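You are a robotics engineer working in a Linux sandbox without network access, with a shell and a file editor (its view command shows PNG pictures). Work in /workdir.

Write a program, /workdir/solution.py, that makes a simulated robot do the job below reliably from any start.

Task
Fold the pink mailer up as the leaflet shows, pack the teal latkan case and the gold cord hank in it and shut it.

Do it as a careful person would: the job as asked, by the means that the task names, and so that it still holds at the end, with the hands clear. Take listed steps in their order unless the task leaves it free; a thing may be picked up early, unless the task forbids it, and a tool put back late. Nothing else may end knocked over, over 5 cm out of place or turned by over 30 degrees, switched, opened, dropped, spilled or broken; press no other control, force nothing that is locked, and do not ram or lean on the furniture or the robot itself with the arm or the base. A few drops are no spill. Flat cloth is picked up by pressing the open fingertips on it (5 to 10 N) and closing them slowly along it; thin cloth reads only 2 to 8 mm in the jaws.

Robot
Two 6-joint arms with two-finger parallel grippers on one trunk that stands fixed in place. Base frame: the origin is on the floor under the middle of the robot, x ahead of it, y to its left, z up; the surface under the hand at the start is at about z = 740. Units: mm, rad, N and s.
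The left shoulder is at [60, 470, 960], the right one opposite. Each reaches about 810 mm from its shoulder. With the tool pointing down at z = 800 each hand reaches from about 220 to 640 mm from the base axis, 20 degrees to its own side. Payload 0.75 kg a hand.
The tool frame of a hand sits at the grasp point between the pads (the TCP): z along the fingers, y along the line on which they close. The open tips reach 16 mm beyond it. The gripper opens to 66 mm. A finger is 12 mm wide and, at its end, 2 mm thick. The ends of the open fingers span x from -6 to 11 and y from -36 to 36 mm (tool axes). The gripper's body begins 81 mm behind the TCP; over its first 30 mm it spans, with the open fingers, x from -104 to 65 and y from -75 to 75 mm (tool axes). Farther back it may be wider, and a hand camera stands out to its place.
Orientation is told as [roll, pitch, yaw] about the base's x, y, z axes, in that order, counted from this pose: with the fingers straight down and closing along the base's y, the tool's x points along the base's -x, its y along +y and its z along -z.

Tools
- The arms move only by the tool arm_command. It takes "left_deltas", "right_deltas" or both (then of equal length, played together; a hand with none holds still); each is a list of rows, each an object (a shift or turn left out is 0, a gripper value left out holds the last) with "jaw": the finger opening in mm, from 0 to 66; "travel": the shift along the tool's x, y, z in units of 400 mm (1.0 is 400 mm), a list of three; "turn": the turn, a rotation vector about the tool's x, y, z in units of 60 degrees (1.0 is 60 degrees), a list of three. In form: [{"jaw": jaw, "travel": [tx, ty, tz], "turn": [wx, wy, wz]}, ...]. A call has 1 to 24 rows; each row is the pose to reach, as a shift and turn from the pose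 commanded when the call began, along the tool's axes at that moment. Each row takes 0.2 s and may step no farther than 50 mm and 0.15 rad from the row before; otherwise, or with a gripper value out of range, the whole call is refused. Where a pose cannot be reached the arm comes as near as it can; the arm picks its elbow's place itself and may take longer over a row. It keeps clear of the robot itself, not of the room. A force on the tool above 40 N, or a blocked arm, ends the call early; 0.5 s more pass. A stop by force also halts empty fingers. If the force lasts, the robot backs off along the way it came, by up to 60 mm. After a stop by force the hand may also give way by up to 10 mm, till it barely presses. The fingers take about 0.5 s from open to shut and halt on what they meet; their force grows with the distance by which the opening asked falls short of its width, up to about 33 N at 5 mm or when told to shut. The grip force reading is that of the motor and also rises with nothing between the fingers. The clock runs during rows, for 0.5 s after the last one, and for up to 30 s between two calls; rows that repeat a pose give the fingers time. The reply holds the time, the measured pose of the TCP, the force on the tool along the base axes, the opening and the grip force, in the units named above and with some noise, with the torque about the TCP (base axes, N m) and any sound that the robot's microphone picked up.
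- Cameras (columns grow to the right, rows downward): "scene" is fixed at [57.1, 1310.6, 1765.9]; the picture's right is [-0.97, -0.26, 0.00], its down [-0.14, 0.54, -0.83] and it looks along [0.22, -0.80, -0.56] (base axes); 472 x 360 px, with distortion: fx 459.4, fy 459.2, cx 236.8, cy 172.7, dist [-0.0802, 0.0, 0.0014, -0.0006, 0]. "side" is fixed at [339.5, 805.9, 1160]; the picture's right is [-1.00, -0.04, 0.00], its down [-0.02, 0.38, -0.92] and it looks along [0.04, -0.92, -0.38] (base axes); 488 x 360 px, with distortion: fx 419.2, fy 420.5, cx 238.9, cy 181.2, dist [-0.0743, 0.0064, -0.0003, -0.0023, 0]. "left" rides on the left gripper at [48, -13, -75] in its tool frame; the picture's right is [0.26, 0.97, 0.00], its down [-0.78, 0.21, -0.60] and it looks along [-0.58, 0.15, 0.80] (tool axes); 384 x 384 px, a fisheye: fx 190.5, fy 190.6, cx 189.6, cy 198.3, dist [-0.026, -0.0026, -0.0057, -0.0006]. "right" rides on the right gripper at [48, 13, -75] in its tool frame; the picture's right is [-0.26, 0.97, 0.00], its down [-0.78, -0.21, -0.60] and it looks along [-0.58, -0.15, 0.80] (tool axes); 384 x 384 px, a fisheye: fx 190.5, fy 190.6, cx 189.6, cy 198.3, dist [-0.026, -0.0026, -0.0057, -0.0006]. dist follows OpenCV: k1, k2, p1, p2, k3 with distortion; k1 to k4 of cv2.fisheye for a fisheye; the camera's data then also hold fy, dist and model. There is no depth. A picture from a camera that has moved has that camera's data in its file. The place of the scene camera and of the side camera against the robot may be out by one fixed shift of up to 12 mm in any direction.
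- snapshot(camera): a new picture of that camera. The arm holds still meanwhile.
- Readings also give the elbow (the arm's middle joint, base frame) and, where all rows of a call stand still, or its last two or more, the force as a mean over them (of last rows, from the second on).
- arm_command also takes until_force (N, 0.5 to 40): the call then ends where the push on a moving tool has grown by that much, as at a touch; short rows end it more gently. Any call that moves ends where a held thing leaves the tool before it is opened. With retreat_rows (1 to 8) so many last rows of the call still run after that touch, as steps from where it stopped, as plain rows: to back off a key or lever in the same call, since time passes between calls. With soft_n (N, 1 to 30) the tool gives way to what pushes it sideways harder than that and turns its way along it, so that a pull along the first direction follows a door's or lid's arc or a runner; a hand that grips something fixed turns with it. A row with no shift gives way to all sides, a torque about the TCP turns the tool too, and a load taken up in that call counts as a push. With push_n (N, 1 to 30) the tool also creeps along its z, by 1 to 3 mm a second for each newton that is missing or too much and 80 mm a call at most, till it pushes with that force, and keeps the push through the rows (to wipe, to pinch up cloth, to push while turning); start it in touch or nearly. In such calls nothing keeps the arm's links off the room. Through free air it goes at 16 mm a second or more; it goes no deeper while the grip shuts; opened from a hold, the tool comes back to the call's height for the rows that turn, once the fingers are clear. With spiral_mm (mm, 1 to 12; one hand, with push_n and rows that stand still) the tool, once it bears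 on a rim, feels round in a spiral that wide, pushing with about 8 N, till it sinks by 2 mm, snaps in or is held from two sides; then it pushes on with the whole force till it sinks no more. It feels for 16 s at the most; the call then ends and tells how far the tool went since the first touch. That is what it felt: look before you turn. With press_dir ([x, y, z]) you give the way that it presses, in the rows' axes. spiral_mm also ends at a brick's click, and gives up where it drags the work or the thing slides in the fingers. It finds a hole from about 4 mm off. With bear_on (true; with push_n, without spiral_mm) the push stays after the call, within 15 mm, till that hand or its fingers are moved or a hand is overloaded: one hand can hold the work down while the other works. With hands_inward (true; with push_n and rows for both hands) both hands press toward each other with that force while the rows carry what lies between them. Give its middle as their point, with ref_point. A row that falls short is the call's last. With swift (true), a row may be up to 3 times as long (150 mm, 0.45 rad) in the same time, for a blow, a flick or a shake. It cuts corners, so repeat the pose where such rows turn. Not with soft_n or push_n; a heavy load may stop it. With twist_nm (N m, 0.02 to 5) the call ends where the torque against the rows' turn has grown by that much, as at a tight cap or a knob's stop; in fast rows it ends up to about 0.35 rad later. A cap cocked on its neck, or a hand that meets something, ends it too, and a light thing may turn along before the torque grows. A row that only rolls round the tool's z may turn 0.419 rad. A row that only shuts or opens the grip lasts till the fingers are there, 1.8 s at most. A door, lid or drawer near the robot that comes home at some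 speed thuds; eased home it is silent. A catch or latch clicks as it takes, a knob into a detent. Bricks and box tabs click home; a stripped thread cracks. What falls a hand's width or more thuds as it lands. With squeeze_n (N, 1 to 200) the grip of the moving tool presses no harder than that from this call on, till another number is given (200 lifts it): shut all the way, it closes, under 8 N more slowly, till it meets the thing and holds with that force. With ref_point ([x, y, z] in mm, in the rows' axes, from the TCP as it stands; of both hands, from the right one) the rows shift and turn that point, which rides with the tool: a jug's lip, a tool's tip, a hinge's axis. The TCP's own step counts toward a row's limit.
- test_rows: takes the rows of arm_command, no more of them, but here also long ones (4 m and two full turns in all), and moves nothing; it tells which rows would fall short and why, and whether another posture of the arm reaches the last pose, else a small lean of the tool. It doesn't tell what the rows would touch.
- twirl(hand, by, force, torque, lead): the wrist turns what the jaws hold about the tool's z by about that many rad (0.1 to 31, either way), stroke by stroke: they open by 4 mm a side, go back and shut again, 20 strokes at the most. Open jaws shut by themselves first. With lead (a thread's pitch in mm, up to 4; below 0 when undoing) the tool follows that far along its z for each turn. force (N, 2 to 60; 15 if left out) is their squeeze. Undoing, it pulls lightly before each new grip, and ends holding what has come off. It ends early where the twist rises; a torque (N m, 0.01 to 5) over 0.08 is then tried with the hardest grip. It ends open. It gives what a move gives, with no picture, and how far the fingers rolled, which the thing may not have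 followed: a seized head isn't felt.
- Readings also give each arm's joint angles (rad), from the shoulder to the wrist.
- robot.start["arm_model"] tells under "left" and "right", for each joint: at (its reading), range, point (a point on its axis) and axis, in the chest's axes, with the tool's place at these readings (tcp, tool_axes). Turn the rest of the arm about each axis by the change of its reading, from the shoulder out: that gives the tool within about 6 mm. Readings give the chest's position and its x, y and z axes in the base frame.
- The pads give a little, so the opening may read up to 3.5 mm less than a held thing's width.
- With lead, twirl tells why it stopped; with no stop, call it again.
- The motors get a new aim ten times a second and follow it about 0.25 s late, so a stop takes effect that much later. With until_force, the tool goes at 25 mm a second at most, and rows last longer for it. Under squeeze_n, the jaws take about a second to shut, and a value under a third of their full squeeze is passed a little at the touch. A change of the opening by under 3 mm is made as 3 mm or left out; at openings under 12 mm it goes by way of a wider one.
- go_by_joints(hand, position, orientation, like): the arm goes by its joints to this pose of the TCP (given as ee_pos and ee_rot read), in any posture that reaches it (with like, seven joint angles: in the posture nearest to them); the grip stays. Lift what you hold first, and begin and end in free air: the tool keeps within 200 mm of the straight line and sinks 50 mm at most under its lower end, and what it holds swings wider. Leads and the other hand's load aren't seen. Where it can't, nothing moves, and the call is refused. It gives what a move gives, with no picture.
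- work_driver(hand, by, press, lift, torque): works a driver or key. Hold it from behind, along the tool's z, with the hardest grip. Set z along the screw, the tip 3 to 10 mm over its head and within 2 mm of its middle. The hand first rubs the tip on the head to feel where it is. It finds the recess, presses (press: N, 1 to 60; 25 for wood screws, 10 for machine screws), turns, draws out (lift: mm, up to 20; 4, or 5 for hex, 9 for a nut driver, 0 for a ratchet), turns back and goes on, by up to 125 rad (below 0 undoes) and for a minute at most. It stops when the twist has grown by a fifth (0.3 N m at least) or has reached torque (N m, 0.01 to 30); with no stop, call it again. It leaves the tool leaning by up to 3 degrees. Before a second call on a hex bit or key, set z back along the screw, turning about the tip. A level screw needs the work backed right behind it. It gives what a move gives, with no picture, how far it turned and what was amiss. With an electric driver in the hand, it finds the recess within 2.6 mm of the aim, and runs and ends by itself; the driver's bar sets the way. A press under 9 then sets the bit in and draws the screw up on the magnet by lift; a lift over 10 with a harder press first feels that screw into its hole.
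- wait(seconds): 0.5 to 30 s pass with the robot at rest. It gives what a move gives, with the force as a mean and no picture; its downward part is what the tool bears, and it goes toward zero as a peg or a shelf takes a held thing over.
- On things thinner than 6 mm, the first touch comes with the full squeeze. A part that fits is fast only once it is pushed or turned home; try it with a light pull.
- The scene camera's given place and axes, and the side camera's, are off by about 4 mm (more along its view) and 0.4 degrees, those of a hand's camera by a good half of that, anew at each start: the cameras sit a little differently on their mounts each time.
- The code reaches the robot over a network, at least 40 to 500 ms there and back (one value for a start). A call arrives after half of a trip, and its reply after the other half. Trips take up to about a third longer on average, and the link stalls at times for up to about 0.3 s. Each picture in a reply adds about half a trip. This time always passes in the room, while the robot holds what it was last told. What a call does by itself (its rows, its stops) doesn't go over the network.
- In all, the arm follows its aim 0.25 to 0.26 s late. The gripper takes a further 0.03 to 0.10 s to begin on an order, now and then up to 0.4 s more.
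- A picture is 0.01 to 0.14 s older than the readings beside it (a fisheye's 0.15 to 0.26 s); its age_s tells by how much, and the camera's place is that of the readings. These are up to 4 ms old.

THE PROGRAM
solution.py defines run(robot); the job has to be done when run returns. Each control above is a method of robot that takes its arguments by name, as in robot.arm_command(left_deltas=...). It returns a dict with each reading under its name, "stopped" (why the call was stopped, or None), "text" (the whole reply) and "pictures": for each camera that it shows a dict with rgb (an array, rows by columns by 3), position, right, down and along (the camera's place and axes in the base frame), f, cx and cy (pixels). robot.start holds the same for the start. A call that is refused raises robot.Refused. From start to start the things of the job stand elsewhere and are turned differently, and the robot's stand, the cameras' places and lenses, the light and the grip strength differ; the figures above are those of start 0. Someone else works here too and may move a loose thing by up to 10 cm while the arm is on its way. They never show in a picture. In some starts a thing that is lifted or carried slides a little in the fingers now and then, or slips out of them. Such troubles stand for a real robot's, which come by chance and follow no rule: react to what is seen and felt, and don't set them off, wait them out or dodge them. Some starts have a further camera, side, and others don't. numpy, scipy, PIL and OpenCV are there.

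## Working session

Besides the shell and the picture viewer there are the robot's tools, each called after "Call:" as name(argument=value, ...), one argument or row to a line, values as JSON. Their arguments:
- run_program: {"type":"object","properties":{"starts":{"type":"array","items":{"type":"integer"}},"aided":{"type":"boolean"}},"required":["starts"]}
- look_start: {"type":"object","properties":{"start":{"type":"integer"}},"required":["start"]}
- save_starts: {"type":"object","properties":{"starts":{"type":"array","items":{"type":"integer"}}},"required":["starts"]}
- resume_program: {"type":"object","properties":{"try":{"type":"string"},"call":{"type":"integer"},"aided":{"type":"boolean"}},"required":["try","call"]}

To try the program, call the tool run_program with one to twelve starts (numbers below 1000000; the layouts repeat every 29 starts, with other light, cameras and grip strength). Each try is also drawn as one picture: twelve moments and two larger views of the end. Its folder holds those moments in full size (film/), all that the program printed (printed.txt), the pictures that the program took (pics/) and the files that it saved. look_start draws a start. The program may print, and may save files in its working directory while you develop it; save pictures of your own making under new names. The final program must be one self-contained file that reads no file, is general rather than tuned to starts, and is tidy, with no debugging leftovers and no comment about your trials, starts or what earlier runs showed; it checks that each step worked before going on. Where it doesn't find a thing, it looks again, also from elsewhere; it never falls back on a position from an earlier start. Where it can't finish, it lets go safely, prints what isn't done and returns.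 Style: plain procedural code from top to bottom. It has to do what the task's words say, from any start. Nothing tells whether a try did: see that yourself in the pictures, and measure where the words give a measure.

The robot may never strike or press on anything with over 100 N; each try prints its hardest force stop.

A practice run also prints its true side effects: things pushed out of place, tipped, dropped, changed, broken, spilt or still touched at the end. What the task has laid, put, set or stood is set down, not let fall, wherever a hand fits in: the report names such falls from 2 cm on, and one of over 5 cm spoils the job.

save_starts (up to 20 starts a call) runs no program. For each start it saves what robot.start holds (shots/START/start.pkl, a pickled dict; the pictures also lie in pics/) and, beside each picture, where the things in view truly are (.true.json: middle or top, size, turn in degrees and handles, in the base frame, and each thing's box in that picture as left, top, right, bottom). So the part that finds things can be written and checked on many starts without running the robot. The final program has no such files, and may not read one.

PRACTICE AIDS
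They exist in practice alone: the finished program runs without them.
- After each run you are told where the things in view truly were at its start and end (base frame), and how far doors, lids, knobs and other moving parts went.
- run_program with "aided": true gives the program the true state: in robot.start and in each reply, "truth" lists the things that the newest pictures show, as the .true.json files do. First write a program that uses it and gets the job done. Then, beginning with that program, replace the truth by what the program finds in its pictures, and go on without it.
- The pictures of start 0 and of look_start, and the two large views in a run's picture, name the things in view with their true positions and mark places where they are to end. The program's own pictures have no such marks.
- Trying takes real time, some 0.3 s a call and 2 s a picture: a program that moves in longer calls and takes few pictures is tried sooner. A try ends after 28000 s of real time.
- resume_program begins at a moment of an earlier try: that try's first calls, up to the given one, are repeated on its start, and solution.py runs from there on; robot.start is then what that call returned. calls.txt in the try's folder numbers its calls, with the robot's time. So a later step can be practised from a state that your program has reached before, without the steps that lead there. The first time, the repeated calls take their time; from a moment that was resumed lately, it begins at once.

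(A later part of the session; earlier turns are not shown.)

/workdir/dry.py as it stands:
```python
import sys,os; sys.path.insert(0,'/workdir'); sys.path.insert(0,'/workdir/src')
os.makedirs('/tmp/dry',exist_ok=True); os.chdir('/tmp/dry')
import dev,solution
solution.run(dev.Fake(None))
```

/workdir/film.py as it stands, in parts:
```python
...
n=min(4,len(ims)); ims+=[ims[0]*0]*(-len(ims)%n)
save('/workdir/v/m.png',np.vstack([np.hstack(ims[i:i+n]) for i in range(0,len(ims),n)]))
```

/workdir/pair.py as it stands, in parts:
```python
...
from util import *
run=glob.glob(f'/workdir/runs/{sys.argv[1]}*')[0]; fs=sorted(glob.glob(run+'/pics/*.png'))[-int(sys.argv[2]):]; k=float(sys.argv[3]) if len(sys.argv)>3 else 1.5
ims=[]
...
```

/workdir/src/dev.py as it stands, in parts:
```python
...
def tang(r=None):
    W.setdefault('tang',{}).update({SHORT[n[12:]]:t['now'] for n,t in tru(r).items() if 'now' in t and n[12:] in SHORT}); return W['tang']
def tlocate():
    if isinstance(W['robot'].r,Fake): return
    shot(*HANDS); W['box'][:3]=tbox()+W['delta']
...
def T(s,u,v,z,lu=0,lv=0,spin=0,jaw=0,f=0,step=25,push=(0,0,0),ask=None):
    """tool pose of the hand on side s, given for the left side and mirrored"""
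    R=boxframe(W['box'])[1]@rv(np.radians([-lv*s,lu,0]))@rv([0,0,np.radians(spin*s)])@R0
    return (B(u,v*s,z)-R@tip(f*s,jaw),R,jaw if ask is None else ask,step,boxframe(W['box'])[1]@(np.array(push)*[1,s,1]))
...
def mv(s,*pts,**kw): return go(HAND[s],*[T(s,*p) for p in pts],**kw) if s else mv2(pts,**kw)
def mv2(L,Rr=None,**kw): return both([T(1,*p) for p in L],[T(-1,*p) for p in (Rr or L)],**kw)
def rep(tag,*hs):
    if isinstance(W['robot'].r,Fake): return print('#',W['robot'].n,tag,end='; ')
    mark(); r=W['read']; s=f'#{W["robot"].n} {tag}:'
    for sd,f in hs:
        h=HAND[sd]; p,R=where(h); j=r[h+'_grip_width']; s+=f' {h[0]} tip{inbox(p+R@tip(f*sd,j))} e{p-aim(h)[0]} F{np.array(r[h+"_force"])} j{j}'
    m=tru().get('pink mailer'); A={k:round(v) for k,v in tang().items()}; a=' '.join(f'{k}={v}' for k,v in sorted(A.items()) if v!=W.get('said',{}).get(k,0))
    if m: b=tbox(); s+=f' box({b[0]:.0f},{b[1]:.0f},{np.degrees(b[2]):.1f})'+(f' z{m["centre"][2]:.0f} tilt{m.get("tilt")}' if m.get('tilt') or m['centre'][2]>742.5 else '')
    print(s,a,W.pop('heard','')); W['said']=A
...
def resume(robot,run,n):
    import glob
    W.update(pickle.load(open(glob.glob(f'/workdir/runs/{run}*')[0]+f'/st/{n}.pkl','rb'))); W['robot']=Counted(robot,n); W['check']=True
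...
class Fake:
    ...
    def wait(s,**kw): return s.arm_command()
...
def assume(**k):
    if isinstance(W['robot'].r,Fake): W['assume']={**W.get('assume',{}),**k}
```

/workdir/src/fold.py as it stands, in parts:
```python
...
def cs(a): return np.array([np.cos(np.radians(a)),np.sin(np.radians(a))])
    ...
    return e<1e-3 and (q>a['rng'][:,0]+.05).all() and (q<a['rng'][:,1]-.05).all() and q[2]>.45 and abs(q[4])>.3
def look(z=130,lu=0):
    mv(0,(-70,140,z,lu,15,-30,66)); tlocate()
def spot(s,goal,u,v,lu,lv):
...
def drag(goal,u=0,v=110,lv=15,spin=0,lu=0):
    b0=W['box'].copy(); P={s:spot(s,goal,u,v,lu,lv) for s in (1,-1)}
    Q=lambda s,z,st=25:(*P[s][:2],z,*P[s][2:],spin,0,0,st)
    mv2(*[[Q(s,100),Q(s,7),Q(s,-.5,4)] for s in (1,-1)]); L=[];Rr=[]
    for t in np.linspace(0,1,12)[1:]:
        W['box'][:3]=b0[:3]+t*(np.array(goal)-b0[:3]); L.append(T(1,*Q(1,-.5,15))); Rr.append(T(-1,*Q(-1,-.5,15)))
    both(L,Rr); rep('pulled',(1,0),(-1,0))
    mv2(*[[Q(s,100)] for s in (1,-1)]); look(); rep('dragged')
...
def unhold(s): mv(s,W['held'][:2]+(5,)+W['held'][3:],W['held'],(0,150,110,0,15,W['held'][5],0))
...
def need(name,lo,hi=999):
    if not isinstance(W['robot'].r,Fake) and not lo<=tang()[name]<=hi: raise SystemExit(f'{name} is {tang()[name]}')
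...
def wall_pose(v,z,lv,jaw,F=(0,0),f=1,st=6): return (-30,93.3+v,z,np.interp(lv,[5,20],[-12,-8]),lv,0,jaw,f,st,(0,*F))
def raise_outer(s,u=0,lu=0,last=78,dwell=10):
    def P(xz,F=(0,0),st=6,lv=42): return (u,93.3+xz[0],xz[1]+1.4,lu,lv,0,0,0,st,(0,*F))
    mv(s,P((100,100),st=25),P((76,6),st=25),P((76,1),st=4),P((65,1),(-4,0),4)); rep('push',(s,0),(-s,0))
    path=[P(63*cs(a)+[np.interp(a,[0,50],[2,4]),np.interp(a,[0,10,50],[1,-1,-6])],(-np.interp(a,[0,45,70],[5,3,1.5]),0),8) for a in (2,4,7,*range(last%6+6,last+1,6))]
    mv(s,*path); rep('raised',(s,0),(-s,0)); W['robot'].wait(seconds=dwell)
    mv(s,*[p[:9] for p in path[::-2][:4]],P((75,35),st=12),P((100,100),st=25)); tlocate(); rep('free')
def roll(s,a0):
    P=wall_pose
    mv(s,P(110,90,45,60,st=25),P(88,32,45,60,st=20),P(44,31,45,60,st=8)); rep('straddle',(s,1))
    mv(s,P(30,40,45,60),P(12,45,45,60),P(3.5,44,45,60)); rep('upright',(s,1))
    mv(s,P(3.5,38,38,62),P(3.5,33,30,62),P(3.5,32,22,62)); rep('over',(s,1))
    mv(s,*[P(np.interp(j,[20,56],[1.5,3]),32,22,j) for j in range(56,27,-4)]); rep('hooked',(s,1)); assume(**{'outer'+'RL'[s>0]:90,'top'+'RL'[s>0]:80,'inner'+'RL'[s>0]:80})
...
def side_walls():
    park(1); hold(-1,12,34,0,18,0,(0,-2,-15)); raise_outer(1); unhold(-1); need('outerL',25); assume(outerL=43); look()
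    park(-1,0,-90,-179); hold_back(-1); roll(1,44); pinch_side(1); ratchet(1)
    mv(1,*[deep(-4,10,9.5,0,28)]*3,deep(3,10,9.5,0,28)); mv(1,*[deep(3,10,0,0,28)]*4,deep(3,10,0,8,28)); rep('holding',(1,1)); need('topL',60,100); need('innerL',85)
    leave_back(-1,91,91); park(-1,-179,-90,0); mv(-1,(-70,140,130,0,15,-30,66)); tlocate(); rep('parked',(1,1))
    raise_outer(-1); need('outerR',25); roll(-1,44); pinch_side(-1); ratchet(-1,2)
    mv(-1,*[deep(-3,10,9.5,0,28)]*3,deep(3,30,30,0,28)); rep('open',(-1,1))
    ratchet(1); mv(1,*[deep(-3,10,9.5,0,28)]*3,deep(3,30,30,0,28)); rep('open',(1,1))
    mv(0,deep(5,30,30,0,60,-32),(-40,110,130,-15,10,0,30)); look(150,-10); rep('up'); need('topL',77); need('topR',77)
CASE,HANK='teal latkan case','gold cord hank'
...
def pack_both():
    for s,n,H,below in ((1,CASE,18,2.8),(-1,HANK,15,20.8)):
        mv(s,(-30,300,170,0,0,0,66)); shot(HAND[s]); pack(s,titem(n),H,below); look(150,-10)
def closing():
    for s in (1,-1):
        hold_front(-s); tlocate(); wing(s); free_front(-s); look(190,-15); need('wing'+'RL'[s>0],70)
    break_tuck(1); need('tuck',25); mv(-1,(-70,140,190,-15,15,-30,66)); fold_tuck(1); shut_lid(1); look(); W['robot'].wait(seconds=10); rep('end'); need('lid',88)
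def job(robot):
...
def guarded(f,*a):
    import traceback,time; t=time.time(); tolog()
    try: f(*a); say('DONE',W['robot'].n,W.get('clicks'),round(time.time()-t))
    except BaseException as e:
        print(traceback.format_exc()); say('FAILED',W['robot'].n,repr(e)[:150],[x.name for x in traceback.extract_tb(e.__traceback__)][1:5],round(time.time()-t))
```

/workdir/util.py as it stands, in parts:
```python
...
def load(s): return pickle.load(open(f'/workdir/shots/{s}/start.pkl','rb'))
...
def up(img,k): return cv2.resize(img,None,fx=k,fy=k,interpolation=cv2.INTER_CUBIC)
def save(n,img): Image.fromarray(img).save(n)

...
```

```bash
cd /workdir && for s in 18 21 5; do echo == $s; grep -v -E '^\s*$|^  File|^    |Traceback' runs/088_start$s/log.txt | cut -c1-230 | grep -v -E "^#[0-9]+ (hold|over)" | sed -E 's/\{.name.*centre.: (\[[^]]*\]).*/\1/' ; done
```

```text
== 18
left mount [ 4.  -0.7 -3.4 -1.8 -0.7 -0.5]
right mount [ 1.5 -1.2 -4.7  0.4 -0.3 -0.1]
bundle [ 0.7 -0.8  1.  -0.8  1.3  1.2  1.9 -0.7  0.5 -2.2 -0.8  1. ] [306.   49.4  -1.3 743.    2.    2.    0.2   0.1   1.5   0.5] 0.4 1528
#14 cal: box(314,49,-1.0)  
[-8.   0.4  0. ]
#22 gripped: r tip[  57.9 -288.3    2.5] e[-2.  -1.4 -2.5] F[-0.7 -0.4  3. ] j45.3 box(314,49,-1.0)  
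#23 moved: r tip[  61.1 -316.7    5.1] e[1.1 3.3 0.1] F[-2.7 -0.7  2. ] j45.3 box(314,49,-1.0)  
[406.0, -320.0, 748.0]
#30 pulled: l tip[  3.8 109.7   2.8] e[ 3.6 -0.2  3.3] F[-2.1  5.4  6.3] j0.0 r tip[   1.3 -107.5    3.6] e[1.3 2.3 4. ] F[3.3 4.3 1.9] j0.0 box(313,10,-0.6)  
#34 dragged: box(312,10,-0.4)  
left mount [ 4.  -0.8 -3.5 -1.8 -0.7 -0.6]
right mount [ 1.6 -1.2 -4.6  0.4 -0.5  0. ]
bundle [ 0.4 -0.6  0.8 -0.9  1.6  0.7  2.1 -0.5  0.4 -2.3 -1.1  1.6] [305.6  13.2   1.6 742.2   2.5   2.    0.3   0.2   2.3   0.4] 0.44 1492
#46 cal: box(312,10,0.0)  
[-6.4  3.2  0. ]
#50 lifted: l tip[ 84.  125.2  36.5] e[ 0.1  5.6 -4.5] F[-5.1 10.6  5.3] j31.2 r tip[ 25.6 -49.    3.3] e[-4.4 -0.9  0.5] F[-1.2 -1.5 26.7] j0.0 box(313,10,-0.6) bearL=45 
#53 free: box(313,10,-0.6) bearL=18 
#57 free: box(315,10,-1.9) bearL=89 
#65 lifted: r tip[  83.  -124.6   37.4] e[-1.  -4.9 -3.7] F[ -5.1 -12.1   7.8] j31.2 l tip[31.1 50.6  1.6] e[ 1.2  2.5 -1.2] F[ 1.9 -1.7 24.9] j0.0 box(316,11,-1.5) bearR=45 
#68 free: box(316,11,-1.5) bearR=17 
#72 free: box(318,12,0.0) bearR=86 
   near at #77 of 15 rows: {'l q4': (0.29, 11)}
RuntimeError: right cannot reach [407. -81. 774.] [0.6 1.2 0.6 0.6 1.8 0.5] 1.626558893500866e-09
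FAILED 77 RuntimeError('right cannot reach [407. -81. 774.] [0.6 1.2 0.6 0.6 1.8 0.5] 1.626558893500866e-09') ['job', 'back_set', 'raise_back', 'go'] 162
== 21
left mount [ 2.   1.3 -2.9 -0.9 -0.3  0.3]
right mount [ 0.4 -1.9  1.8 -0.6  0.2  0.6]
bundle [ 0.3 -0.4  0.4 -0.1 -1.1  5.9  0.6  0.9 -1.  -1.7  0.3  0.6] [ 293.5 -139.2   81.6  740.1    1.2    0.1    0.5    1.    -0.4   -0.8] 0.38 1130
#14 cal: box(292,-138,23.0)  
[ 1.5 -1.2  0. ]
#20 gripped: l tip[ 35.5 221.2   5.6] e[-1.5  2.2 -2.4] F[ 1.4 -2.2  7.4] j44.8 box(292,-138,23.0)  
#21 moved: l tip[ 37.6 317.6   8.7] e[ 0.6 -2.4  0.7] F[-3.9  1.4  1.6] j44.8 box(292,-138,23.0)  
[385.0, 318.0, 749.0]
   near at #29 of 14 rows: {'l platform': (-7, 13)}
   near at #30 of 14 rows: {'l platform': (-5, 0)}
#30 pulled: l tip[  0.2 101.3   5.9] e[ 0.1 -8.3  6.3] F[ 1.2 -7.3  3.6] j0.0 r tip[   2.9 -104.6    2.5] e[2.7 5.2 3. ] F[-1.6 -1.3  4.1] j0.0 box(298,-33,4.6)  
#34 dragged: box(296,-33,4.7)  
left mount [ 1.9  1.2 -3.  -1.  -0.2  0.1]
right mount [ 0.7 -1.7  1.3 -0.5 -0.   0.9]
bundle [ 0.3 -0.6  0.8 -0.1 -0.9  5.2  1.1  0.3 -0.4 -1.7  0.1  1.5] [293.5 -32.   16.7 741.6   0.8   0.   -0.3   0.6  -0.3  -0.2] 0.45 1334
#46 cal: box(297,-33,5.0)  
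[-3.5  1.  -0. ]
STOPPED stopped in row 16 (right hand): the force on the tool passed its limit
motion.Stopped: stopped in row 16 (right hand): the force on the tool passed its limit at 40 N (the readings are from after the stop); the commanded pose is now the measured one
FAILED 49 Stopped('stopped in row 16 (right hand): the force on the tool passed its limit at 40 N (the readings are from after the stop); the commanded pose is  ['job', 'back_ears', 'crease', 'lift_edge'] 66
== 5
left mount [-2.8  1.3  5.2 -1.4 -1.4 -0.1]
right mount [-3.  -0.3  2.2  0.6 -0.1 -0.6]
bundle [ 0.6 -0.8  1.2 -2.4  0.1  0.9  1.3 -0.4  0.3 -1.1 -2.6  1.3] [ 388.5  -68.2 -103.5  742.2    0.8    1.     0.4   -0.7    1.6    0.3] 0.39 1482
#14 cal: box(389,-73,-30.9)  
[-0.8  4.8  0. ]
#23 pulled: l tip[  3.  105.5   4. ] e[ 2.8 -4.3  4.5] F[ 4.9 -4.4  2.2] j0.0 r tip[   0.9 -105.6    3.8] e[0.9 4.2 4.2] F[-0.7 -1.3  2.7] j0.0 box(332,-20,-11.0)  
#27 dragged: box(332,-20,-10.8)  
left mount [-2.8  1.3  5.2 -1.4 -1.5  0. ]
right mount [-2.9 -0.3  1.9  0.5  0.2 -0.6]
bundle [ 0.8 -1.   1.3 -2.4  0.   1.8  1.4  0.1  0.1 -1.1 -2.6  1.4] [330.2 -15.8 -32.  742.3   1.2   2.    0.4   0.2   1.7  -0.3] 0.42 1364
#39 cal: box(331,-20,-11.0)  
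[-0.8  4.2  0. ]
#43 lifted: l tip[ 77.8 116.9  31.4] e[-6.2 -1.1 -9.7] F[-4.   4.   0.6] j30.0 r tip[ 27.7 -49.6   1.1] e[-2.6 -1.  -1.7] F[ 0.5 -0.5 24.1] j0.0 box(332,-20,-10.8) bearL=5 
#46 free: box(332,-20,-10.8)  
#48 lifted: l tip[ 79.6 117.4  34.3] e[-4.4 -0.9 -6.8] F[-4.1  5.5  1.2] j30.3 r tip[ 26.8 -49.7   0.9] e[-2.7 -1.4 -1.8] F[ 2.   1.4 23.8] j0.0 box(332,-21,-11.2) bearL=51 
#51 free: box(332,-21,-11.2) bearL=15 
#55 free: box(334,-22,-12.6) bearL=84 
#63 lifted: r tip[  82.2 -116.2   38.6] e[-1.4  2.9 -2.4] F[-2.5 -3.2  1.1] j30.0 l tip[27.6 48.8  4.1] e[-2.2  1.1  1.3] F[-1.4  2.1 29.7] j0.0 box(334,-22,-12.0) bearR=9 
#66 free: box(334,-22,-12.0)  
#68 lifted: r tip[  81.7 -118.5   36.4] e[-2.2  0.8 -4.6] F[-3.5 -2.7 -0.3] j30.1 l tip[27.3 48.3  4. ] e[-2.3  1.6  1.2] F[-0.9  2.5 29.1] j0.0 box(335,-22,-11.7) bearR=56 
#71 free: box(335,-22,-11.7) bearR=20 
#75 free: box(336,-21,-11.4) bearR=93 
#82 gripped: r tip[ 84.4 -95.2  18.7] e[ 1.9 -1.4 -2.2] F[-6.6 -2.   3.8] j1.9 box(337,-23,-11.2) bearR=78 
#83 raised: r tip[ 36.3 -92.8  30.3] e[-0.4  1.4  3.3] F[-0.6  0.6 10.8] j1.9 l tip[-9.8 43.3  6.2] e[-2.  -0.4  3.4] F[ 2.  -0.6 26.9] j0.0 box(336,-23,-11.4) back=86 
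#84 dwell: box(336,-23,-11.4) bearR=77 
   near at #85 of 11 rows: {'r d405-lid': (-6, 6), 'r d405-wingR': (-16, 10)}
#87 left: box(336,-24,-11.5) back=44 bearR=83 lid=-1 
#92 set: box(336,-24,-11.0) wingL=-1 
#94 pulled: l tip[ -4.7 101.3   4.6] e[ 0.2 -3.4  5. ] F[ 0.6 -4.8  4.7] j0.0 r tip[  -3.7 -104.1    1.9] e[1.3 0.8 2.4] F[-4.8 -4.1  2.4] j0.0 box(371,-7,-7.1) back=41 
#98 dragged: box(371,-5,-7.0)  
#103 pushed: l tip[-120.9   22.2    1.5] e[-2.6 -1.6  1.5] F[-14.4  11.3  -1. ] j66.0 r tip[ 17.9 -19.8   0.8] e[ 0.8 -0.9 -2. ] F[ 8.6 -0.8 25.7] j0.0 box(371,-5,-7.1)  
#104 lifted: l tip[-120.6   22.9    3.6] e[-2.8 -0.6 -6.2] F[-9.9  1.9 -2.7] j66.0 box(371,-5,-7.1) front=3 
#105 rolled: l tip[-120.6   23.3    3.6] e[-2.9  0.3 -4.2] F[-6.6 -2.6 -2.2] j66.0 box(371,-5,-7.1) front=4 
#106 turned: l tip[-120.4   22.8    5.8] e[-3.6 -0.3 -2. ] F[-14.    9.4   1.1] j66.0 box(371,-5,-7.1) front=6 
#107 lifted: l tip[-119.1   23.1   13.2] e[ -6.5   0.6 -10.3] F[-11.    2.3  -4.4] j66.0 r tip[ 17.9 -19.9   0.7] e[ 0.8 -1.  -2.1] F[ 8.6  2.2 24.9] j0.0 box(371,-5,-7.1) front=13 
#108 lifted: l tip[-109.    25.4   30.6] e[ -8.7   2.3 -11.3] F[-10.6   4.1  -1.7] j66.0 r tip[ 18.8 -20.2   1.4] e[ 1.6 -1.4 -1.3] F[ 3.4  1.3 21.5] j0.0 box(374,-6,-8.9) back=42 front=29 
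#111 free: box(374,-6,-8.9) front=9 
#114 sweep: l tip[-23.4  42.4  27.7] e[ 1.8  0.3 -0. ] F[-5.7  1.9  6.6] j30.4 r tip[ 18.1 -39.9   1.4] e[ 0.7 -2.9 -1.4] F[ 4.8 -0.9 26.2] j0.0 box(385,-13,-14.3) back=41 front=130 
#115 held: l tip[-21.6  42.   25.7] e[ 3.6 -0.3 -2. ] F[-5.2  1.7  7.1] j30.6 box(385,-13,-14.3) fearL=-3 fearR=-3 front=136 
#121 free: box(385,-12,-14.0) fearL=-1 fearR=-1 front=81 
   near at #124 of 3 rows: {'r fing-front': (-2, 2)}
#126 half: l tip[-29.2  91.1  42.3] e[ 0.3  0.9 -1.4] F[-2.5  5.1  1.7] j55.5 box(386,-13,-15.1) fearL=105 front=82 
#127 pushed: l tip[-36.3  63.   42.8] e[-0.6  1.1 -1.1] F[-3.8  4.4  1.3] j25.1 r tip[-22.6 -30.3   1.5] e[-2.5  0.3 -1.3] F[-5.3 -7.1 21.8] j0.0 box(386,-13,-15.1) fearL=148 front=83 
#128 held: box(386,-13,-15.1) front=86 
#134 free: box(387,-12,-15.0) fearL=88 front=81 
   near at #137 of 3 rows: {'l fing-fearL': (-3, 2)}
RuntimeError: right cannot reach [ 248. -106.  830.] [ 1.1  0.3  2.  -0.1  0.7  3. ] 3.727924028377553e-07
FAILED 137 RuntimeError('right cannot reach [ 248. -106.  830.] [ 1.1  0.3  2.  -0.1  0.7  3. ] 3.727924028377553e-07') ['job', 'front_ear', 'mv', 'go'] 336
```

```bash
cd /workdir && cat > shots.py <<'E'
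import sys,glob,pickle
from util import *
run=glob.glob(f'/workdir/runs/{sys.argv[1]}*')[0]; fs=sorted(glob.glob(run+'/shots/*.pkl'),key=lambda f:int(os.path.basename(f)[:-4]))
if len(sys.argv)<3: print(' '.join(os.path.basename(f)[:-4]+':'+(lambda d:d['name'][0]+':'+d.get('tag','').split('/')[0])(pickle.load(open(f,'rb'))) for f in fs)); sys.exit()
k=float(sys.argv[3]) if len(sys.argv)>3 else 1; ims=[]
for n in sys.argv[2].split(','):
    d=pickle.load(open(f'{run}/shots/{n}.pkl','rb')); im=up(d['cam']['rgb'],k); cv2.putText(im,n+d['name'][0],(3,14),0,.5,(255,255,0),1); ims.append(im)
n=min(len(ims),int(1600/(384*k))); ims+=[ims[0]*0]*(-len(ims)%n)
save('/workdir/v/m.png',np.vstack([np.hstack(ims[i:i+n]) for i in range(0,len(ims),n)]))
E
python3 shots.py 088_start5; grep hold runs/088_start21/log.txt | cut -c1-200; python3 shots.py 088_start5 16,18,25,26,44,45,52,53,109,110,132,133
```

```text
16:l:opening 18:r:opening 20:l:opening 21:r:opening 26:l:drag 27:r:drag 45:l:lift_edge 46:r:lift_edge 50:l:lift_edge 51:r:lift_edge 58:l:back_ears 59:r:back_ears 65:l:lift_edge 66:r:lift_edge 70:l:lift_edge 71:r:lift_edge 78:l:back_ears 79:r:back_ears 91:l:back_set 92:r:back_set 97:l:drag 98:r:drag 110:l:front_lift 111:r:front_lift 120:l:front_exit 121:r:front_exit 133:l:front_ear 134:r:front_ear
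#48 hold: r tip[ 27.3 -46.4   3.8] e[-2.8  1.3  1. ] F[ 0.   0.3 23.8] j0.0 box(297,-33,4.8)  
    park(s); hold(-s,30,48,0,14); crease(s,'bear'+k,84,90,0,51,56,184,6); assume(**{'bear'+k:92}); unhold(-s); look(); need('bear'+k,75)Traceback (most recent call last):
  File "/workdir/shots.py", line 7, in <module>
    d=pickle.load(open(f'{run}/shots/{n}.pkl','rb')); im=up(d['cam']['rgb'],k); cv2.putText(im,n+d['name'][0],(3,14),0,.5,(255,255,0),1); ims.append(im)
                  ~~~~^^^^^^^^^^^^^^^^^^^^^^^^^^^^^
FileNotFoundError: [Errno 2] No such file or directory: '/workdir/runs/088_start5/shots/25.pkl'
```

View /workdir/v/m.png

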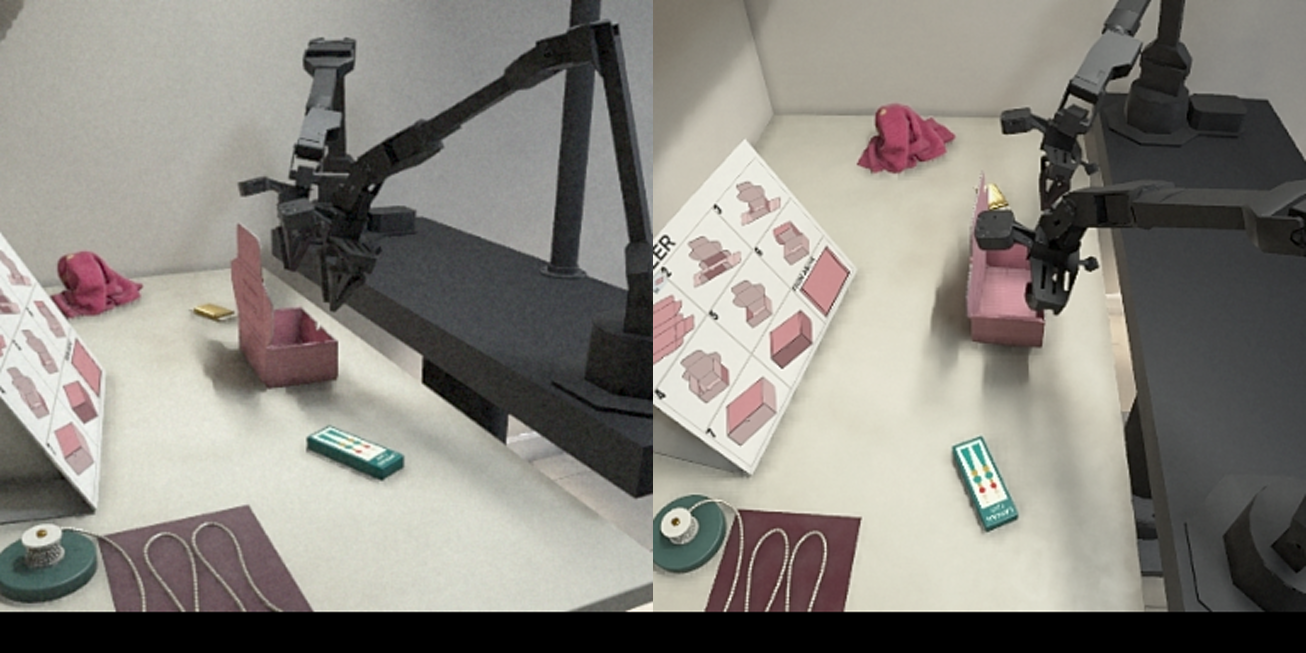

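```bash
cd /workdir && python3 shots.py 088_start5 16,18,26,27,45,46,50,51,110,111,133,134
```

```text
(no output)
```

View /workdir/v/m.png

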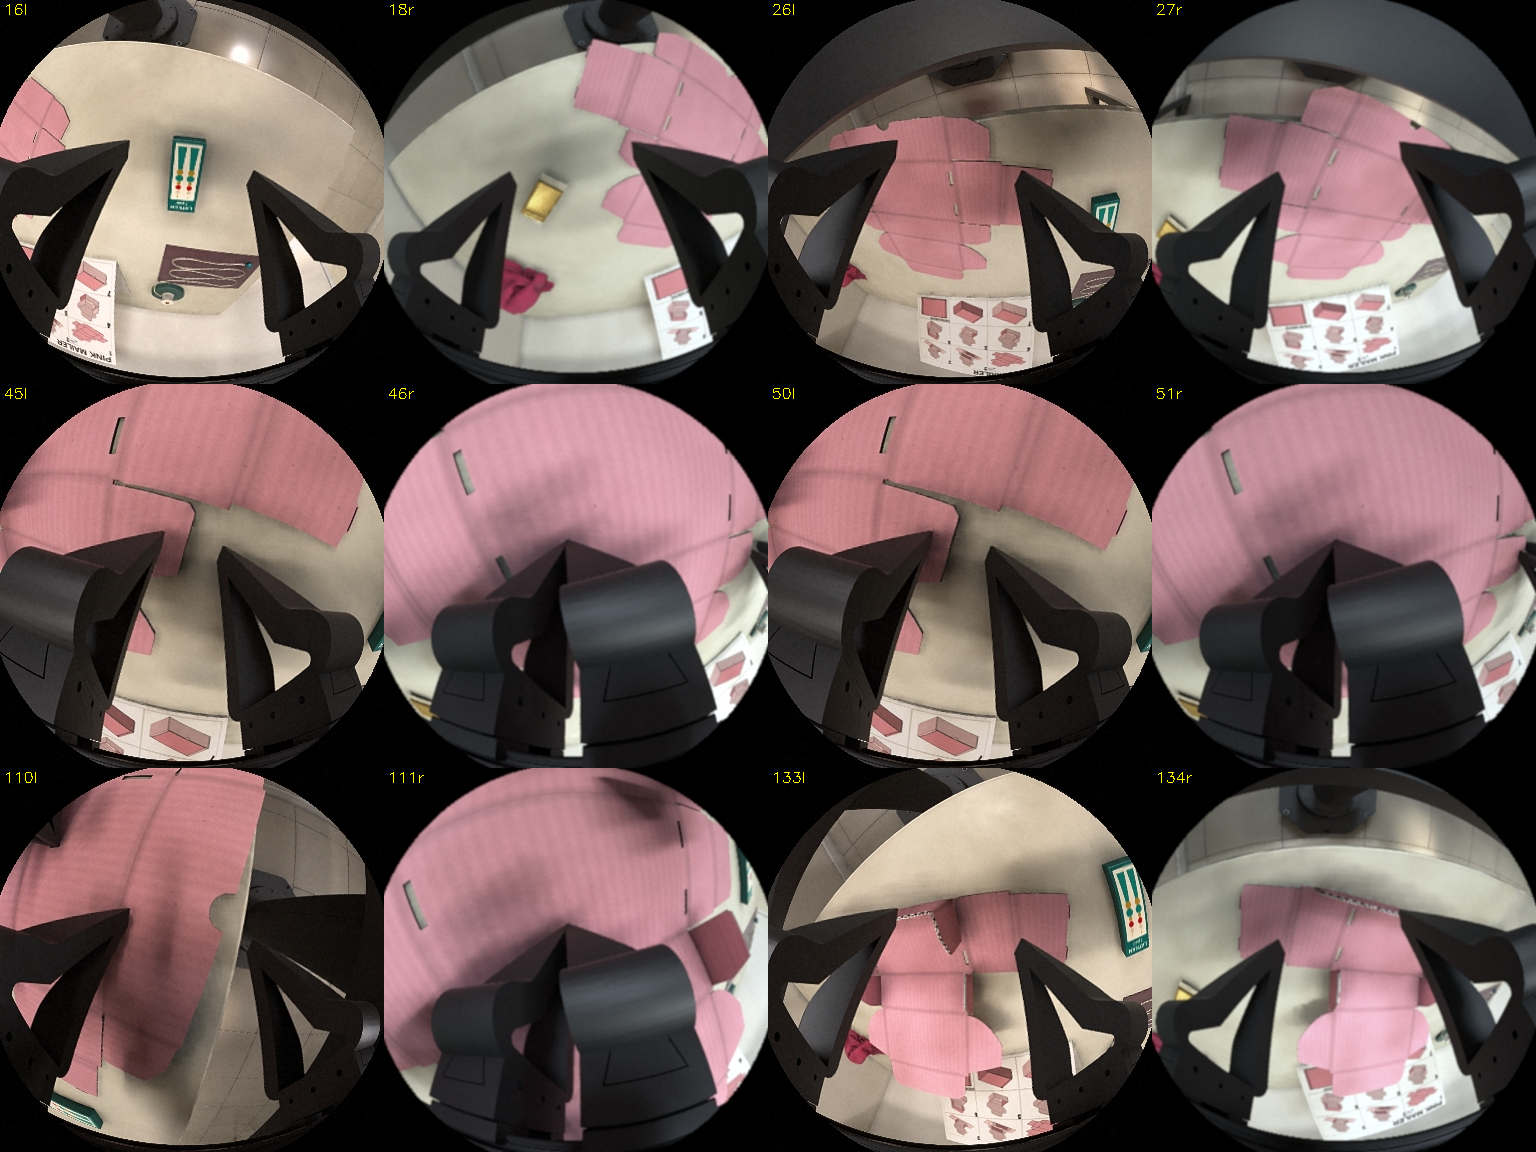

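```bash
cd /workdir && python3 - <<'E'
s=open('src/fold.py').read()
s=s.replace('''def look(z=130,lu=0):
    mv(0,(-70,140,z,lu,15,-30,66)); tlocate()''','''def eyes(spin=0): return (0,145,175,-10,20,spin,66)
def look(spin=0):
    mv(0,eyes(spin)); tlocate()''')
s=s.replace("look(150,-10)","look()").replace("look(190,-15)","look(-35)").replace("(-70,140,130,0,15,-30,66)","eyes()").replace("(-70,140,190,-15,15,-30,66)","(-30,190,170,-10,22,-20,66)")
s=s.replace("W['box'][:3]=b0[:3]+t*(np.array(goal)-b0[:3]); L.append(T(1,*Q(1,-.5,15))); Rr.append(T(-1,*Q(-1,-.5,15)))","W['box'][:3]=b0[:3]+t*(np.array(goal)-b0[:3]); L.append(T(1,*Q(1,1,15),(0,0,-6))); Rr.append(T(-1,*Q(-1,1,15),(0,0,-6)))")
s=s.replace("mv2(*[[Q(s,100),Q(s,7),Q(s,-.5,4)] for s in (1,-1)])","mv2(*[[Q(s,100),Q(s,7),Q(s,1,4),(*Q(s,1,4),(0,0,-6))] for s in (1,-1)])")
open('src/fold.py','w').write(s)
E
cat > solution.py <<'E'
import sys; sys.path.insert(0,'/workdir/src')
from fold import *
def part(robot):
    resume(robot,'071',96); look(); side_walls(); pack_both(); closing()
def run(robot): guarded(part,robot)
E
python3 dry.py >/dev/null 2>&1; grep -E "near|Error|FAIL|DONE" /tmp/dry/log.txt | cut -c1-200
```

```text
   near at #134 of 6 rows: {'r q4': (0.28, 2), 'r d405-wingR': (1, 4)}
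   near at #135 of 8 rows: {'r d405-wingR': (0, 4)}
   near at #156 of 23 rows: {'hands fing': (-1, 22)}
   near at #157 of 11 rows: {'hands fing': (-1, 0)}
   near at #159 of 28 rows: {'hands fing': (-1, 8)}
   near at #168 of 45 rows: {'hands fing': (2, 44)}
   near at #170 of 11 rows: {'hands fing': (-1, 0)}
   near at #172 of 28 rows: {'hands fing': (-1, 8)}
   near at #205 of 6 rows: {'l fing-tuck': (-6, 5)}
   near at #206 of 16 rows: {'l fing-tuck': (-8, 0)}
# 214 lid; # 215 opened; # 216 down; # 217 down; # 218 down; # 219 down; # 220 press; # 221 off; # 224 end; DONE 224 0 4
```

Call:
resume_program(
  try="071_start18",
  call=96,
  aided=true,
)

```text
start 18: the program ran to its end; ended at 350 s after 6 calls; force stops 1, the hardest at 45 N; side effects: order box lid is still touched; order box right side is still touched; order box left inner is still touched; picture: runs/089_start18/film.png
truly, at the start (base frame, mm): pink mailer middle [314.0, 49.0, 741.0], turned -91.0 degrees; teal latkan case middle [396.0, 345.0, 749.0], turned 25.0 degrees; pink mailer inside top [318.0, 49.0, 743.0], turned -91.0 degrees; gold cord hank middle [410.0, -287.0, 748.0], turned -156.0 degrees; pink mailer left back ear middle [404.0, 162.0, 741.0], turned to 0.0 degrees (shut 90.0, open 0.0); pink mailer left outer wall middle [317.0, 174.0, 741.0], turned to -0.0 degrees (shut 90.0, open 0.0); pink mailer left wall top middle [318.0, 209.0, 741.0], turned to 0.0 degrees (shut 90.0, open 0.0); pink mailer left inner wall middle [319.0, 243.0, 741.0], turned to 0.0 degrees (shut 90.0, open 0.0); pink mailer left lid wing middle [492.0, 150.0, 741.0], turned to 0.0 degrees (shut 90.0, open 0.0); pink mailer back wall middle [402.0, 47.0, 741.0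], turned to -0.0 degrees (shut 90.0, open 0.0); pink mailer left front ear middle [231.0, 166.0, 741.0], turned to -0.0 degrees (shut 90.0, open 0.0); pink mailer lid middle [489.0, 45.0, 741.0], turned to -0.0 degrees (shut 90.0, open 0.0); pink mailer right outer wall middle [311.0, -76.0, 741.0], turned to -0.0 degrees (shut 90.0, open 0.0); pink mailer right wall top middle [310.0, -111.0, 741.0], turned to 0.0 degrees (shut 90.0, open 0.0); pink mailer right front ear middle [225.0, -64.0, 741.0], turned to -0.0 degrees (shut 90.0, open 0.0); pink mailer right inner wall middle [309.0, -145.0, 741.0], turned to 0.0 degrees (shut 90.0, open 0.0)
truly, at the end (base frame, mm): pink mailer middle [242.0, 47.0, 803.0], turned -112.0 degrees; teal latkan case middle [396.0, 345.0, 749.0], turned 25.0 degrees; pink mailer inside top [246.0, 46.0, 802.0], turned -112.0 degrees; gold cord hank middle [410.0, -287.0, 748.0], turned -156.0 degrees; pink mailer left inner wall middle [322.0, 218.0, 815.0], turned to 31.4 degrees (shut 90.0, open 0.0); pink mailer left wall top middle [300.0, 196.0, 801.0], turned to 8.1 degrees (shut 90.0, open 0.0); pink mailer right back ear middle [282.0, -69.0, 777.0], turned to 82.8 degrees (shut 90.0, open 0.0); pink mailer back wall middle [309.0, 21.0, 754.0], turned to 18.1 degrees (shut 90.0, open 0.0); pink mailer left outer wall middle [288.0, 164.0, 802.0], turned to -2.9 degrees (shut 90.0, open 0.0); pink mailer lid middle [387.0, -10.0, 742.0], turned to 23.0 degrees (shut 90.0, open 0.0); pink mailer right lid wing middle [348.0, -108.0, 742.0], turned to 1.2 degrees (shut 90.0, open 0.0); pink mailer left back ear middle [350.0, 102.0, 777.0], turned to 88.6 degrees (shut 90.0, open 0.0); pink mailer left front ear middle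 [272.0, 133.0, 850.0], turned to 87.6 degrees (shut 90.0, open 0.0); pink mailer tuck flap middle [464.0, -41.0, 742.0], turned to 1.1 degrees (shut 90.0, open 0.0); pink mailer right outer wall middle [201.0, -70.0, 810.0], turned to 14.3 degrees (shut 90.0, open 0.0); pink mailer left lid wing middle [426.0, 87.0, 742.0], turned to 1.3 degrees (shut 90.0, open 0.0)
truly, parts that move: pink mailer left back ear turns from 90 (shut) to 0 (open) degrees: 0 at the start, 0 to 172 on the way, 88.6 at the end; pink mailer left outer wall turns from 90 (shut) to 0 (open) degrees: -0 at the start, -3.3 to 29.5 on the way, -2.9 at the end; pink mailer left wall top turns from 90 (shut) to 0 (open) degrees: 0 at the start, -0.8 to 22.1 on the way, 8.1 at the end; pink mailer left inner wall turns from 90 (shut) to 0 (open) degrees: 0 at the start, 0 to 59.7 on the way, 31.4 at the end; pink mailer left lid wing turns from 90 (shut) to 0 (open) degrees: 0 at the start, -1 to 1.3 on the way, 1.3 at the end; pink mailer back wall turns from 90 (shut) to 0 (open) degrees: -0 at the start, -0 to 89.1 on the way, 18.1 at the end; pink mailer left front ear turns from 90 (shut) to 0 (open) degrees: -0 at the start, -26.9 to 148.6 on the way, 87.6 at the end; pink mailer lid turns from 90 (shut) to 0 (open) degrees: -0 at the start, -1.3 to 27.2 on the way, 23 at the end
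FAILED 102 Stopped('stopped in row 10 (left hand): the force on the tool passed its limit at 45 N (the readings are from after the stop); the commanded pose is n ['part', 'side_walls', 'raise_outer', 'mv'] 16
```

```bash
cd /workdir && cut -c1-20,150-260 runs/071*/printed.txt | head -20; cut -c1-120 runs/071*/printed.txt | grep open
```

```text
#90 dragged: box(361
#92 lifted: l tip[  box(362,7,0.0) innerL=46 innerR=46 topL=12 topR=12 
#93 free: box(362,7,
#95 centred: l tip[  box(364,6,-1.0) innerL=60 innerR=60 outerL=2 outerR=2 topL=14 topR=14 

   near at #97 of 24
STOPPED stopped in r
#98 pushed: l tip[  .5 box(363,6,-1.0) fearL=92 fearR=90 innerL=0 innerR=0 outerL=0 outerR=0 topL=128 topR=126 
#99 dwell: l tip[  45 box(363,6,-1.0) fearR=91 innerL=-2 topL=130 

   near at #100 of 1
#101 open: box(364,5
#103 hold: r tip[  8
#104 push: l tip[  26,6,-0.9) topL=80 
#105 raised: l tip[ 365,5,-1.2) bearL=92 outerL=78 topL=76 
#107 free: box(365,5
#112 gripped: r tip[
#113 raised: r tip[ 369,2,-5.0) back=90 bearR=77 
#114 straddle: l tip
#115 upright: l tip[
#101 open: box(364,5,-1.0) bearR=84 fearL=88 fearR=87 innerL=3 innerR=3 topL=76 topR=70 
```

```bash
cd /workdir && sed -i "s/'071',96/'071',101/" solution.py
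```

```text
(no output)
```

Call:
resume_program(
  try="071_start18",
  call=101,
  aided=true,
)

```text
start 18: the program ran to its end; ended at 408 s after 12 calls; force stops 0; side effects: none; picture: runs/090_start18/film.png
truly, at the start (base frame, mm): pink mailer middle [314.0, 49.0, 741.0], turned -91.0 degrees; teal latkan case middle [396.0, 345.0, 749.0], turned 25.0 degrees; pink mailer inside top [318.0, 49.0, 743.0], turned -91.0 degrees; gold cord hank middle [410.0, -287.0, 748.0], turned -156.0 degrees; pink mailer left back ear middle [404.0, 162.0, 741.0], turned to 0.0 degrees (shut 90.0, open 0.0); pink mailer left outer wall middle [317.0, 174.0, 741.0], turned to -0.0 degrees (shut 90.0, open 0.0); pink mailer left wall top middle [318.0, 209.0, 741.0], turned to 0.0 degrees (shut 90.0, open 0.0); pink mailer left inner wall middle [319.0, 243.0, 741.0], turned to 0.0 degrees (shut 90.0, open 0.0); pink mailer left lid wing middle [492.0, 150.0, 741.0], turned to 0.0 degrees (shut 90.0, open 0.0); pink mailer back wall middle [402.0, 47.0, 741.0], turned to -0.0 degrees (shut 90.0, open 0.0); pink mailer left front ear middle [231.0, 166.0, 741.0], turned to -0.0 degrees (shut 90.0, open 0.0); pink mailer lid middle [489.0, 45.0, 741.0], turned to -0.0 degrees (shut 90.0, open 0.0); pink mailer right outer wall middle [311.0, -76.0, 741.0], turned to -0.0 degrees (shut 90.0, open 0.0); pink mailer right wall top middle [310.0, -111.0, 741.0], turned to 0.0 degrees (shut 90.0, open 0.0); pink mailer right front ear middle [225.0, -64.0, 741.0], turned to -0.0 degrees (shut 90.0, open 0.0); pink mailer right inner wall middle [309.0, -145.0, 741.0], turned to 0.0 degrees (shut 90.0, open 0.0)
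truly, at the end (base frame, mm): pink mailer middle [365.0, 5.0, 742.0], turned -91.0 degrees; teal latkan case middle [396.0, 345.0, 749.0], turned 25.0 degrees; pink mailer inside top [369.0, 5.0, 743.0], turned -91.0 degrees; gold cord hank middle [410.0, -287.0, 748.0], turned -156.0 degrees; pink mailer left inner wall middle [367.0, 181.0, 773.0], turned to -4.0 degrees (shut 90.0, open 0.0); pink mailer right inner wall middle [362.0, -163.0, 778.0], turned to 3.1 degrees (shut 90.0, open 0.0); pink mailer right front ear middle [330.0, -86.0, 773.0], turned to 87.2 degrees (shut 90.0, open 0.0); pink mailer right wall top middle [362.0, -153.0, 745.0], turned to 70.2 degrees (shut 90.0, open 0.0); pink mailer left wall top middle [367.0, 163.0, 745.0], turned to 60.4 degrees (shut 90.0, open 0.0); pink mailer right back ear middle [426.0, -89.0, 780.0], turned to 83.7 degrees (shut 90.0, open 0.0); pink mailer right outer wall middle [363.0, -120.0, 742.0], turned to 0.0 degrees (shut 90.0, open 0.0); pink mailer left outer wall middle [366.0, 130.0, 742.0], turned to 0.0 degrees (shut 90.0, open 0.0); pink mailer left front ear middle [332.0, 96.0, 773.0], turned to 88.1 degrees (shut 90.0, open 0.0); pink mailer left back ear middle [428.0, 94.0, 780.0], turned to 88.6 degrees (shut 90.0, open 0.0); pink mailer right lid wing middle [508.0, -103.0, 820.0], turned to 0.1 degrees (shut 90.0, open 0.0); pink mailer left lid wing middle [512.0, 108.0, 820.0], turned to -1.0 degrees (shut 90.0, open 0.0)
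truly, parts that move: pink mailer left back ear turns from 90 (shut) to 0 (open) degrees: 0 at the start, 0 to 88.6 on the way, 88.6 at the end; pink mailer left outer wall turns from 90 (shut) to 0 (open) degrees: -0 at the start, -0 to 0.8 on the way, 0 at the end; pink mailer left wall top turns from 90 (shut) to 0 (open) degrees: 0 at the start, 0 to 130.4 on the way, 60.4 at the end; pink mailer left inner wall turns from 90 (shut) to 0 (open) degrees: 0 at the start, -4 to 56.2 on the way, -4 at the end; pink mailer left lid wing turns from 90 (shut) to 0 (open) degrees: 0 at the start, -1 to 0 on the way, -1 at the end; pink mailer back wall turns from 90 (shut) to 0 (open) degrees: -0 at the start, -0 to 41.8 on the way, 41.8 at the end; pink mailer left front ear turns from 90 (shut) to 0 (open) degrees: -0 at the start, -0 to 91.9 on the way, 88.1 at the end; pink mailer lid turns from 90 (shut) to 0 (open) degrees: -0 at the start, -0 to -0 on the way, -0 at the end
FAILED 113 SystemExit('outerL is 0.0') ['part', 'side_walls', 'need'] 38
```

```bash
cd /workdir && cat > lg.sh <<'E'
#!/bin/bash
# lg.sh RUNDIRGLOB [regex]
grep -v -E '^\s*$|^  File|^    [a-z^~]|Traceback' runs/$1*/log.txt | sed -E "s/'[a-z_]+': //g; s/  +/ /g; s/\[ /[/g" | grep -E "${2:-.}" | cut -c1-${3:-200}
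E
chmod +x lg.sh; ./lg.sh 090 'free|toggle|stroke|open|up:|packed|lid|lam|down|end|wing:|FAIL|heard' 170; python3 shots.py 090
```

```text
#112 free: box(364,5,-0.9) innerL=-4 outerL=0 topL=60 
FAILED 113 SystemExit('outerL is 0.0') ['part', 'side_walls', 'need'] 38
103:l:part 104:r:part 111:l:raise_outer 112:r:raise_outer
```

```bash
cd /workdir && ./lg.sh 090 . 230; grep -E "^#10[3-7]" runs/071*/printed.txt | cut -c1-230; python3 shots.py 090 103,104,111,112
```

```text
#106 hold: r tip[9.1 -32.8 3.1] e[-2.8 1.2 0.3] F[0.6 -0.3 25.6] j0.0 box(364,5,-0.9) bearR=84 fearL=88 fearR=87 innerL=3 innerR=3 topL=76 topR=70 
#107 push: l tip[3. 159.9 2.2] e[2.9 1.6 -0.1] F[-4.2 10.7 3. ] j0.0 r tip[9.1 -33.2 2.4] e[-2.9 0.8 -0.4] F[0.5 -0.1 25.7] j0.0 box(364,5,-0.9) topL=87 
#108 raised: l tip[1.1 111.4 56.8] e[1.2 0.9 -0.2] F[-1.9 2.3 0.2] j0.0 r tip[9. -33.2 2.6] e[-3. 0.8 -0.2] F[-0.1 0.5 21.1] j0.0 box(364,5,-0.9) innerL=10 outerL=1 topL=108 
#112 free: box(364,5,-0.9) innerL=-4 outerL=0 topL=60 
 ~^^^^
 ~~~~~~~~~~^^
 ~~~~^^^^^^^^^^^^^
 ^^^^^^^^^^^^^^^^^^^^^^^^^^^^^^^^^^^^^^^^^^^^^
SystemExit: outerL is 0.0
FAILED 113 SystemExit('outerL is 0.0') ['part', 'side_walls', 'need'] 38
#103 hold: r tip[  8.7 -33.8   2.5] e[-3.3  0.1 -0.4] F[ 1.6 -0.4 24.4] j0.0 box(366,6,-0.9)  
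#104 push: l tip[  2.6 161.    1.1] e[ 2.5  2.6 -1.2] F[-4.1 10.4  4.2] j0.0 r tip[  8.7 -34.4   2.4] e[-3.3 -0.4 -0.4] F[-0.1 -0.1 23.9] j0.0 box(366,6,-0.9) topL=80 
#105 raised: l tip[  1.7 109.4  61.4] e[ 1.6 -0.9  4.4] F[-3.7  4.   1.9] j0.0 r tip[  9.4 -34.9   2.3] e[-2.6 -0.9 -0.5] F[-0.9 -2.  23.3] j0.0 box(365,5,-1.2) bearL=92 outerL=78 topL=76 
#107 free: box(365,5,-1.2) bearL=93 outerL=43 
```

View /workdir/v/m.png

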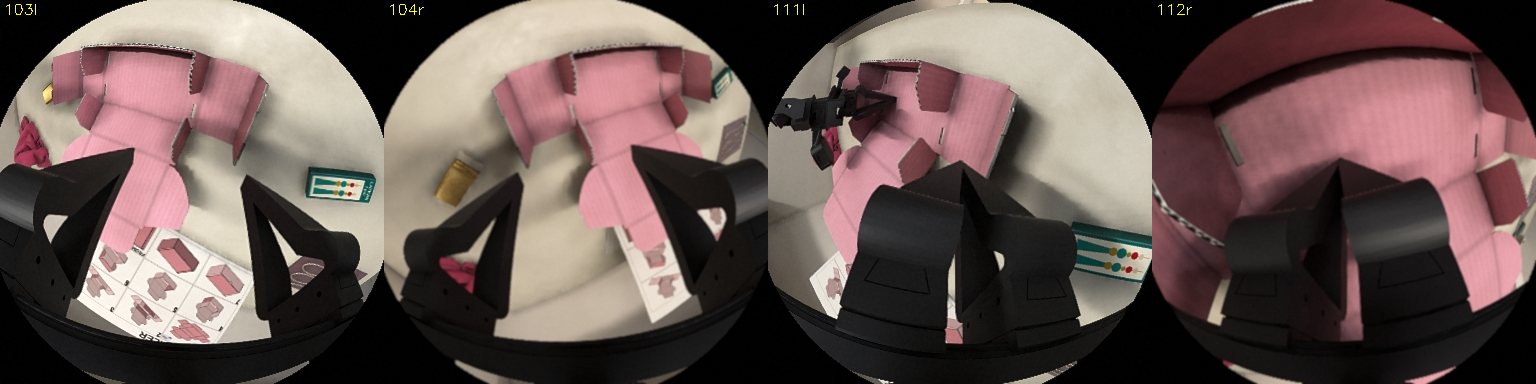

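```bash
cd /workdir && python3 - <<'E'
s=open('src/fold.py').read()
a=s.index('def raise_outer('); b=s.index('def roll(')
s=s[:a]+'''def raise_outer(s,last=80,dwell=10):
    k='RL'[s>0]; A={**tang(),**W.get('assume',{})}; f0=np.clip(A.get('top'+k,70)+A.get('inner'+k,5),70,95)
    def P(a,j=0,r=38,F=0,st=8):
        f=min(max(f0,a+62),116); return (-22,*((93.3,1.4)+63*cs(a)+r*cs(f)),-20,90-f,0,j,0,st,(0,*F*cs(a+90)))
    mv(s,P(0,44,125,0,25),P(0,44,75,0,25),P(0,44)); mv(s,*[P(0)]*4); rep('gripped',(s,0),(-s,0))
    mv(s,*[P(a,0,38,3) for a in range(4,last+1,4)]); rep('raised',(s,0),(-s,0)); W['robot'].wait(seconds=dwell)
    mv(s,*[P(a) for a in np.linspace(last,44,6)],*[P(44,40)]*3,P(44,40,80,0,15)); mv(s,eyes()); assume(**{'outer'+k:44}); tlocate(); rep('free')
'''+s[b:]
s=s.replace("unhold(-1); need('outerL',25); assume(outerL=43); look()","unhold(-1); need('outerL',25); look()")
open('src/fold.py','w').write(s)
E
python3 dry.py >/dev/null 2>&1; grep -E "near|Error|FAIL|DONE" /tmp/dry/log.txt | cut -c1-200 | head -12
```

```text
   near at #135 of 11 rows: {'r q4': (0.17, 10)}
   near at #136 of 4 rows: {'r q4': (0.17, 3)}
   near at #137 of 20 rows: {'r q4': (0.18, 0)}
   near at #143 of 6 rows: {'r q4': (0.28, 2)}
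   near at #165 of 23 rows: {'hands fing': (-1, 22)}
   near at #166 of 11 rows: {'hands fing': (-1, 0)}
   near at #168 of 28 rows: {'hands fing': (-1, 8)}
   near at #177 of 45 rows: {'hands fing': (2, 44)}
   near at #179 of 11 rows: {'hands fing': (-1, 0)}
   near at #181 of 28 rows: {'hands fing': (-1, 8)}
   near at #214 of 6 rows: {'l fing-tuck': (-6, 5)}
   near at #215 of 16 rows: {'l fing-tuck': (-8, 0)}
```

```bash
cd /workdir && sed -i 's/return (-22,\*((93.3,1.4)+63\*cs(a)+r\*cs(f)),-20,90-f/return (-34,*((93.3,1.4)+63*cs(a)+r*cs(f)),-12,90-f/; s/A.get(.inner.+k,5),70,95)/A.get("inner"+k,5),78,95)/' src/fold.py && python3 dry.py >/dev/null 2>&1; grep -E "near|Error|FAIL|DONE" /tmp/dry/log.txt | cut -c1-200 | head -3
```

```text
   near at #143 of 6 rows: {'r q4': (0.28, 2)}
   near at #165 of 23 rows: {'hands fing': (-1, 22)}
   near at #166 of 11 rows: {'hands fing': (-1, 0)}
```

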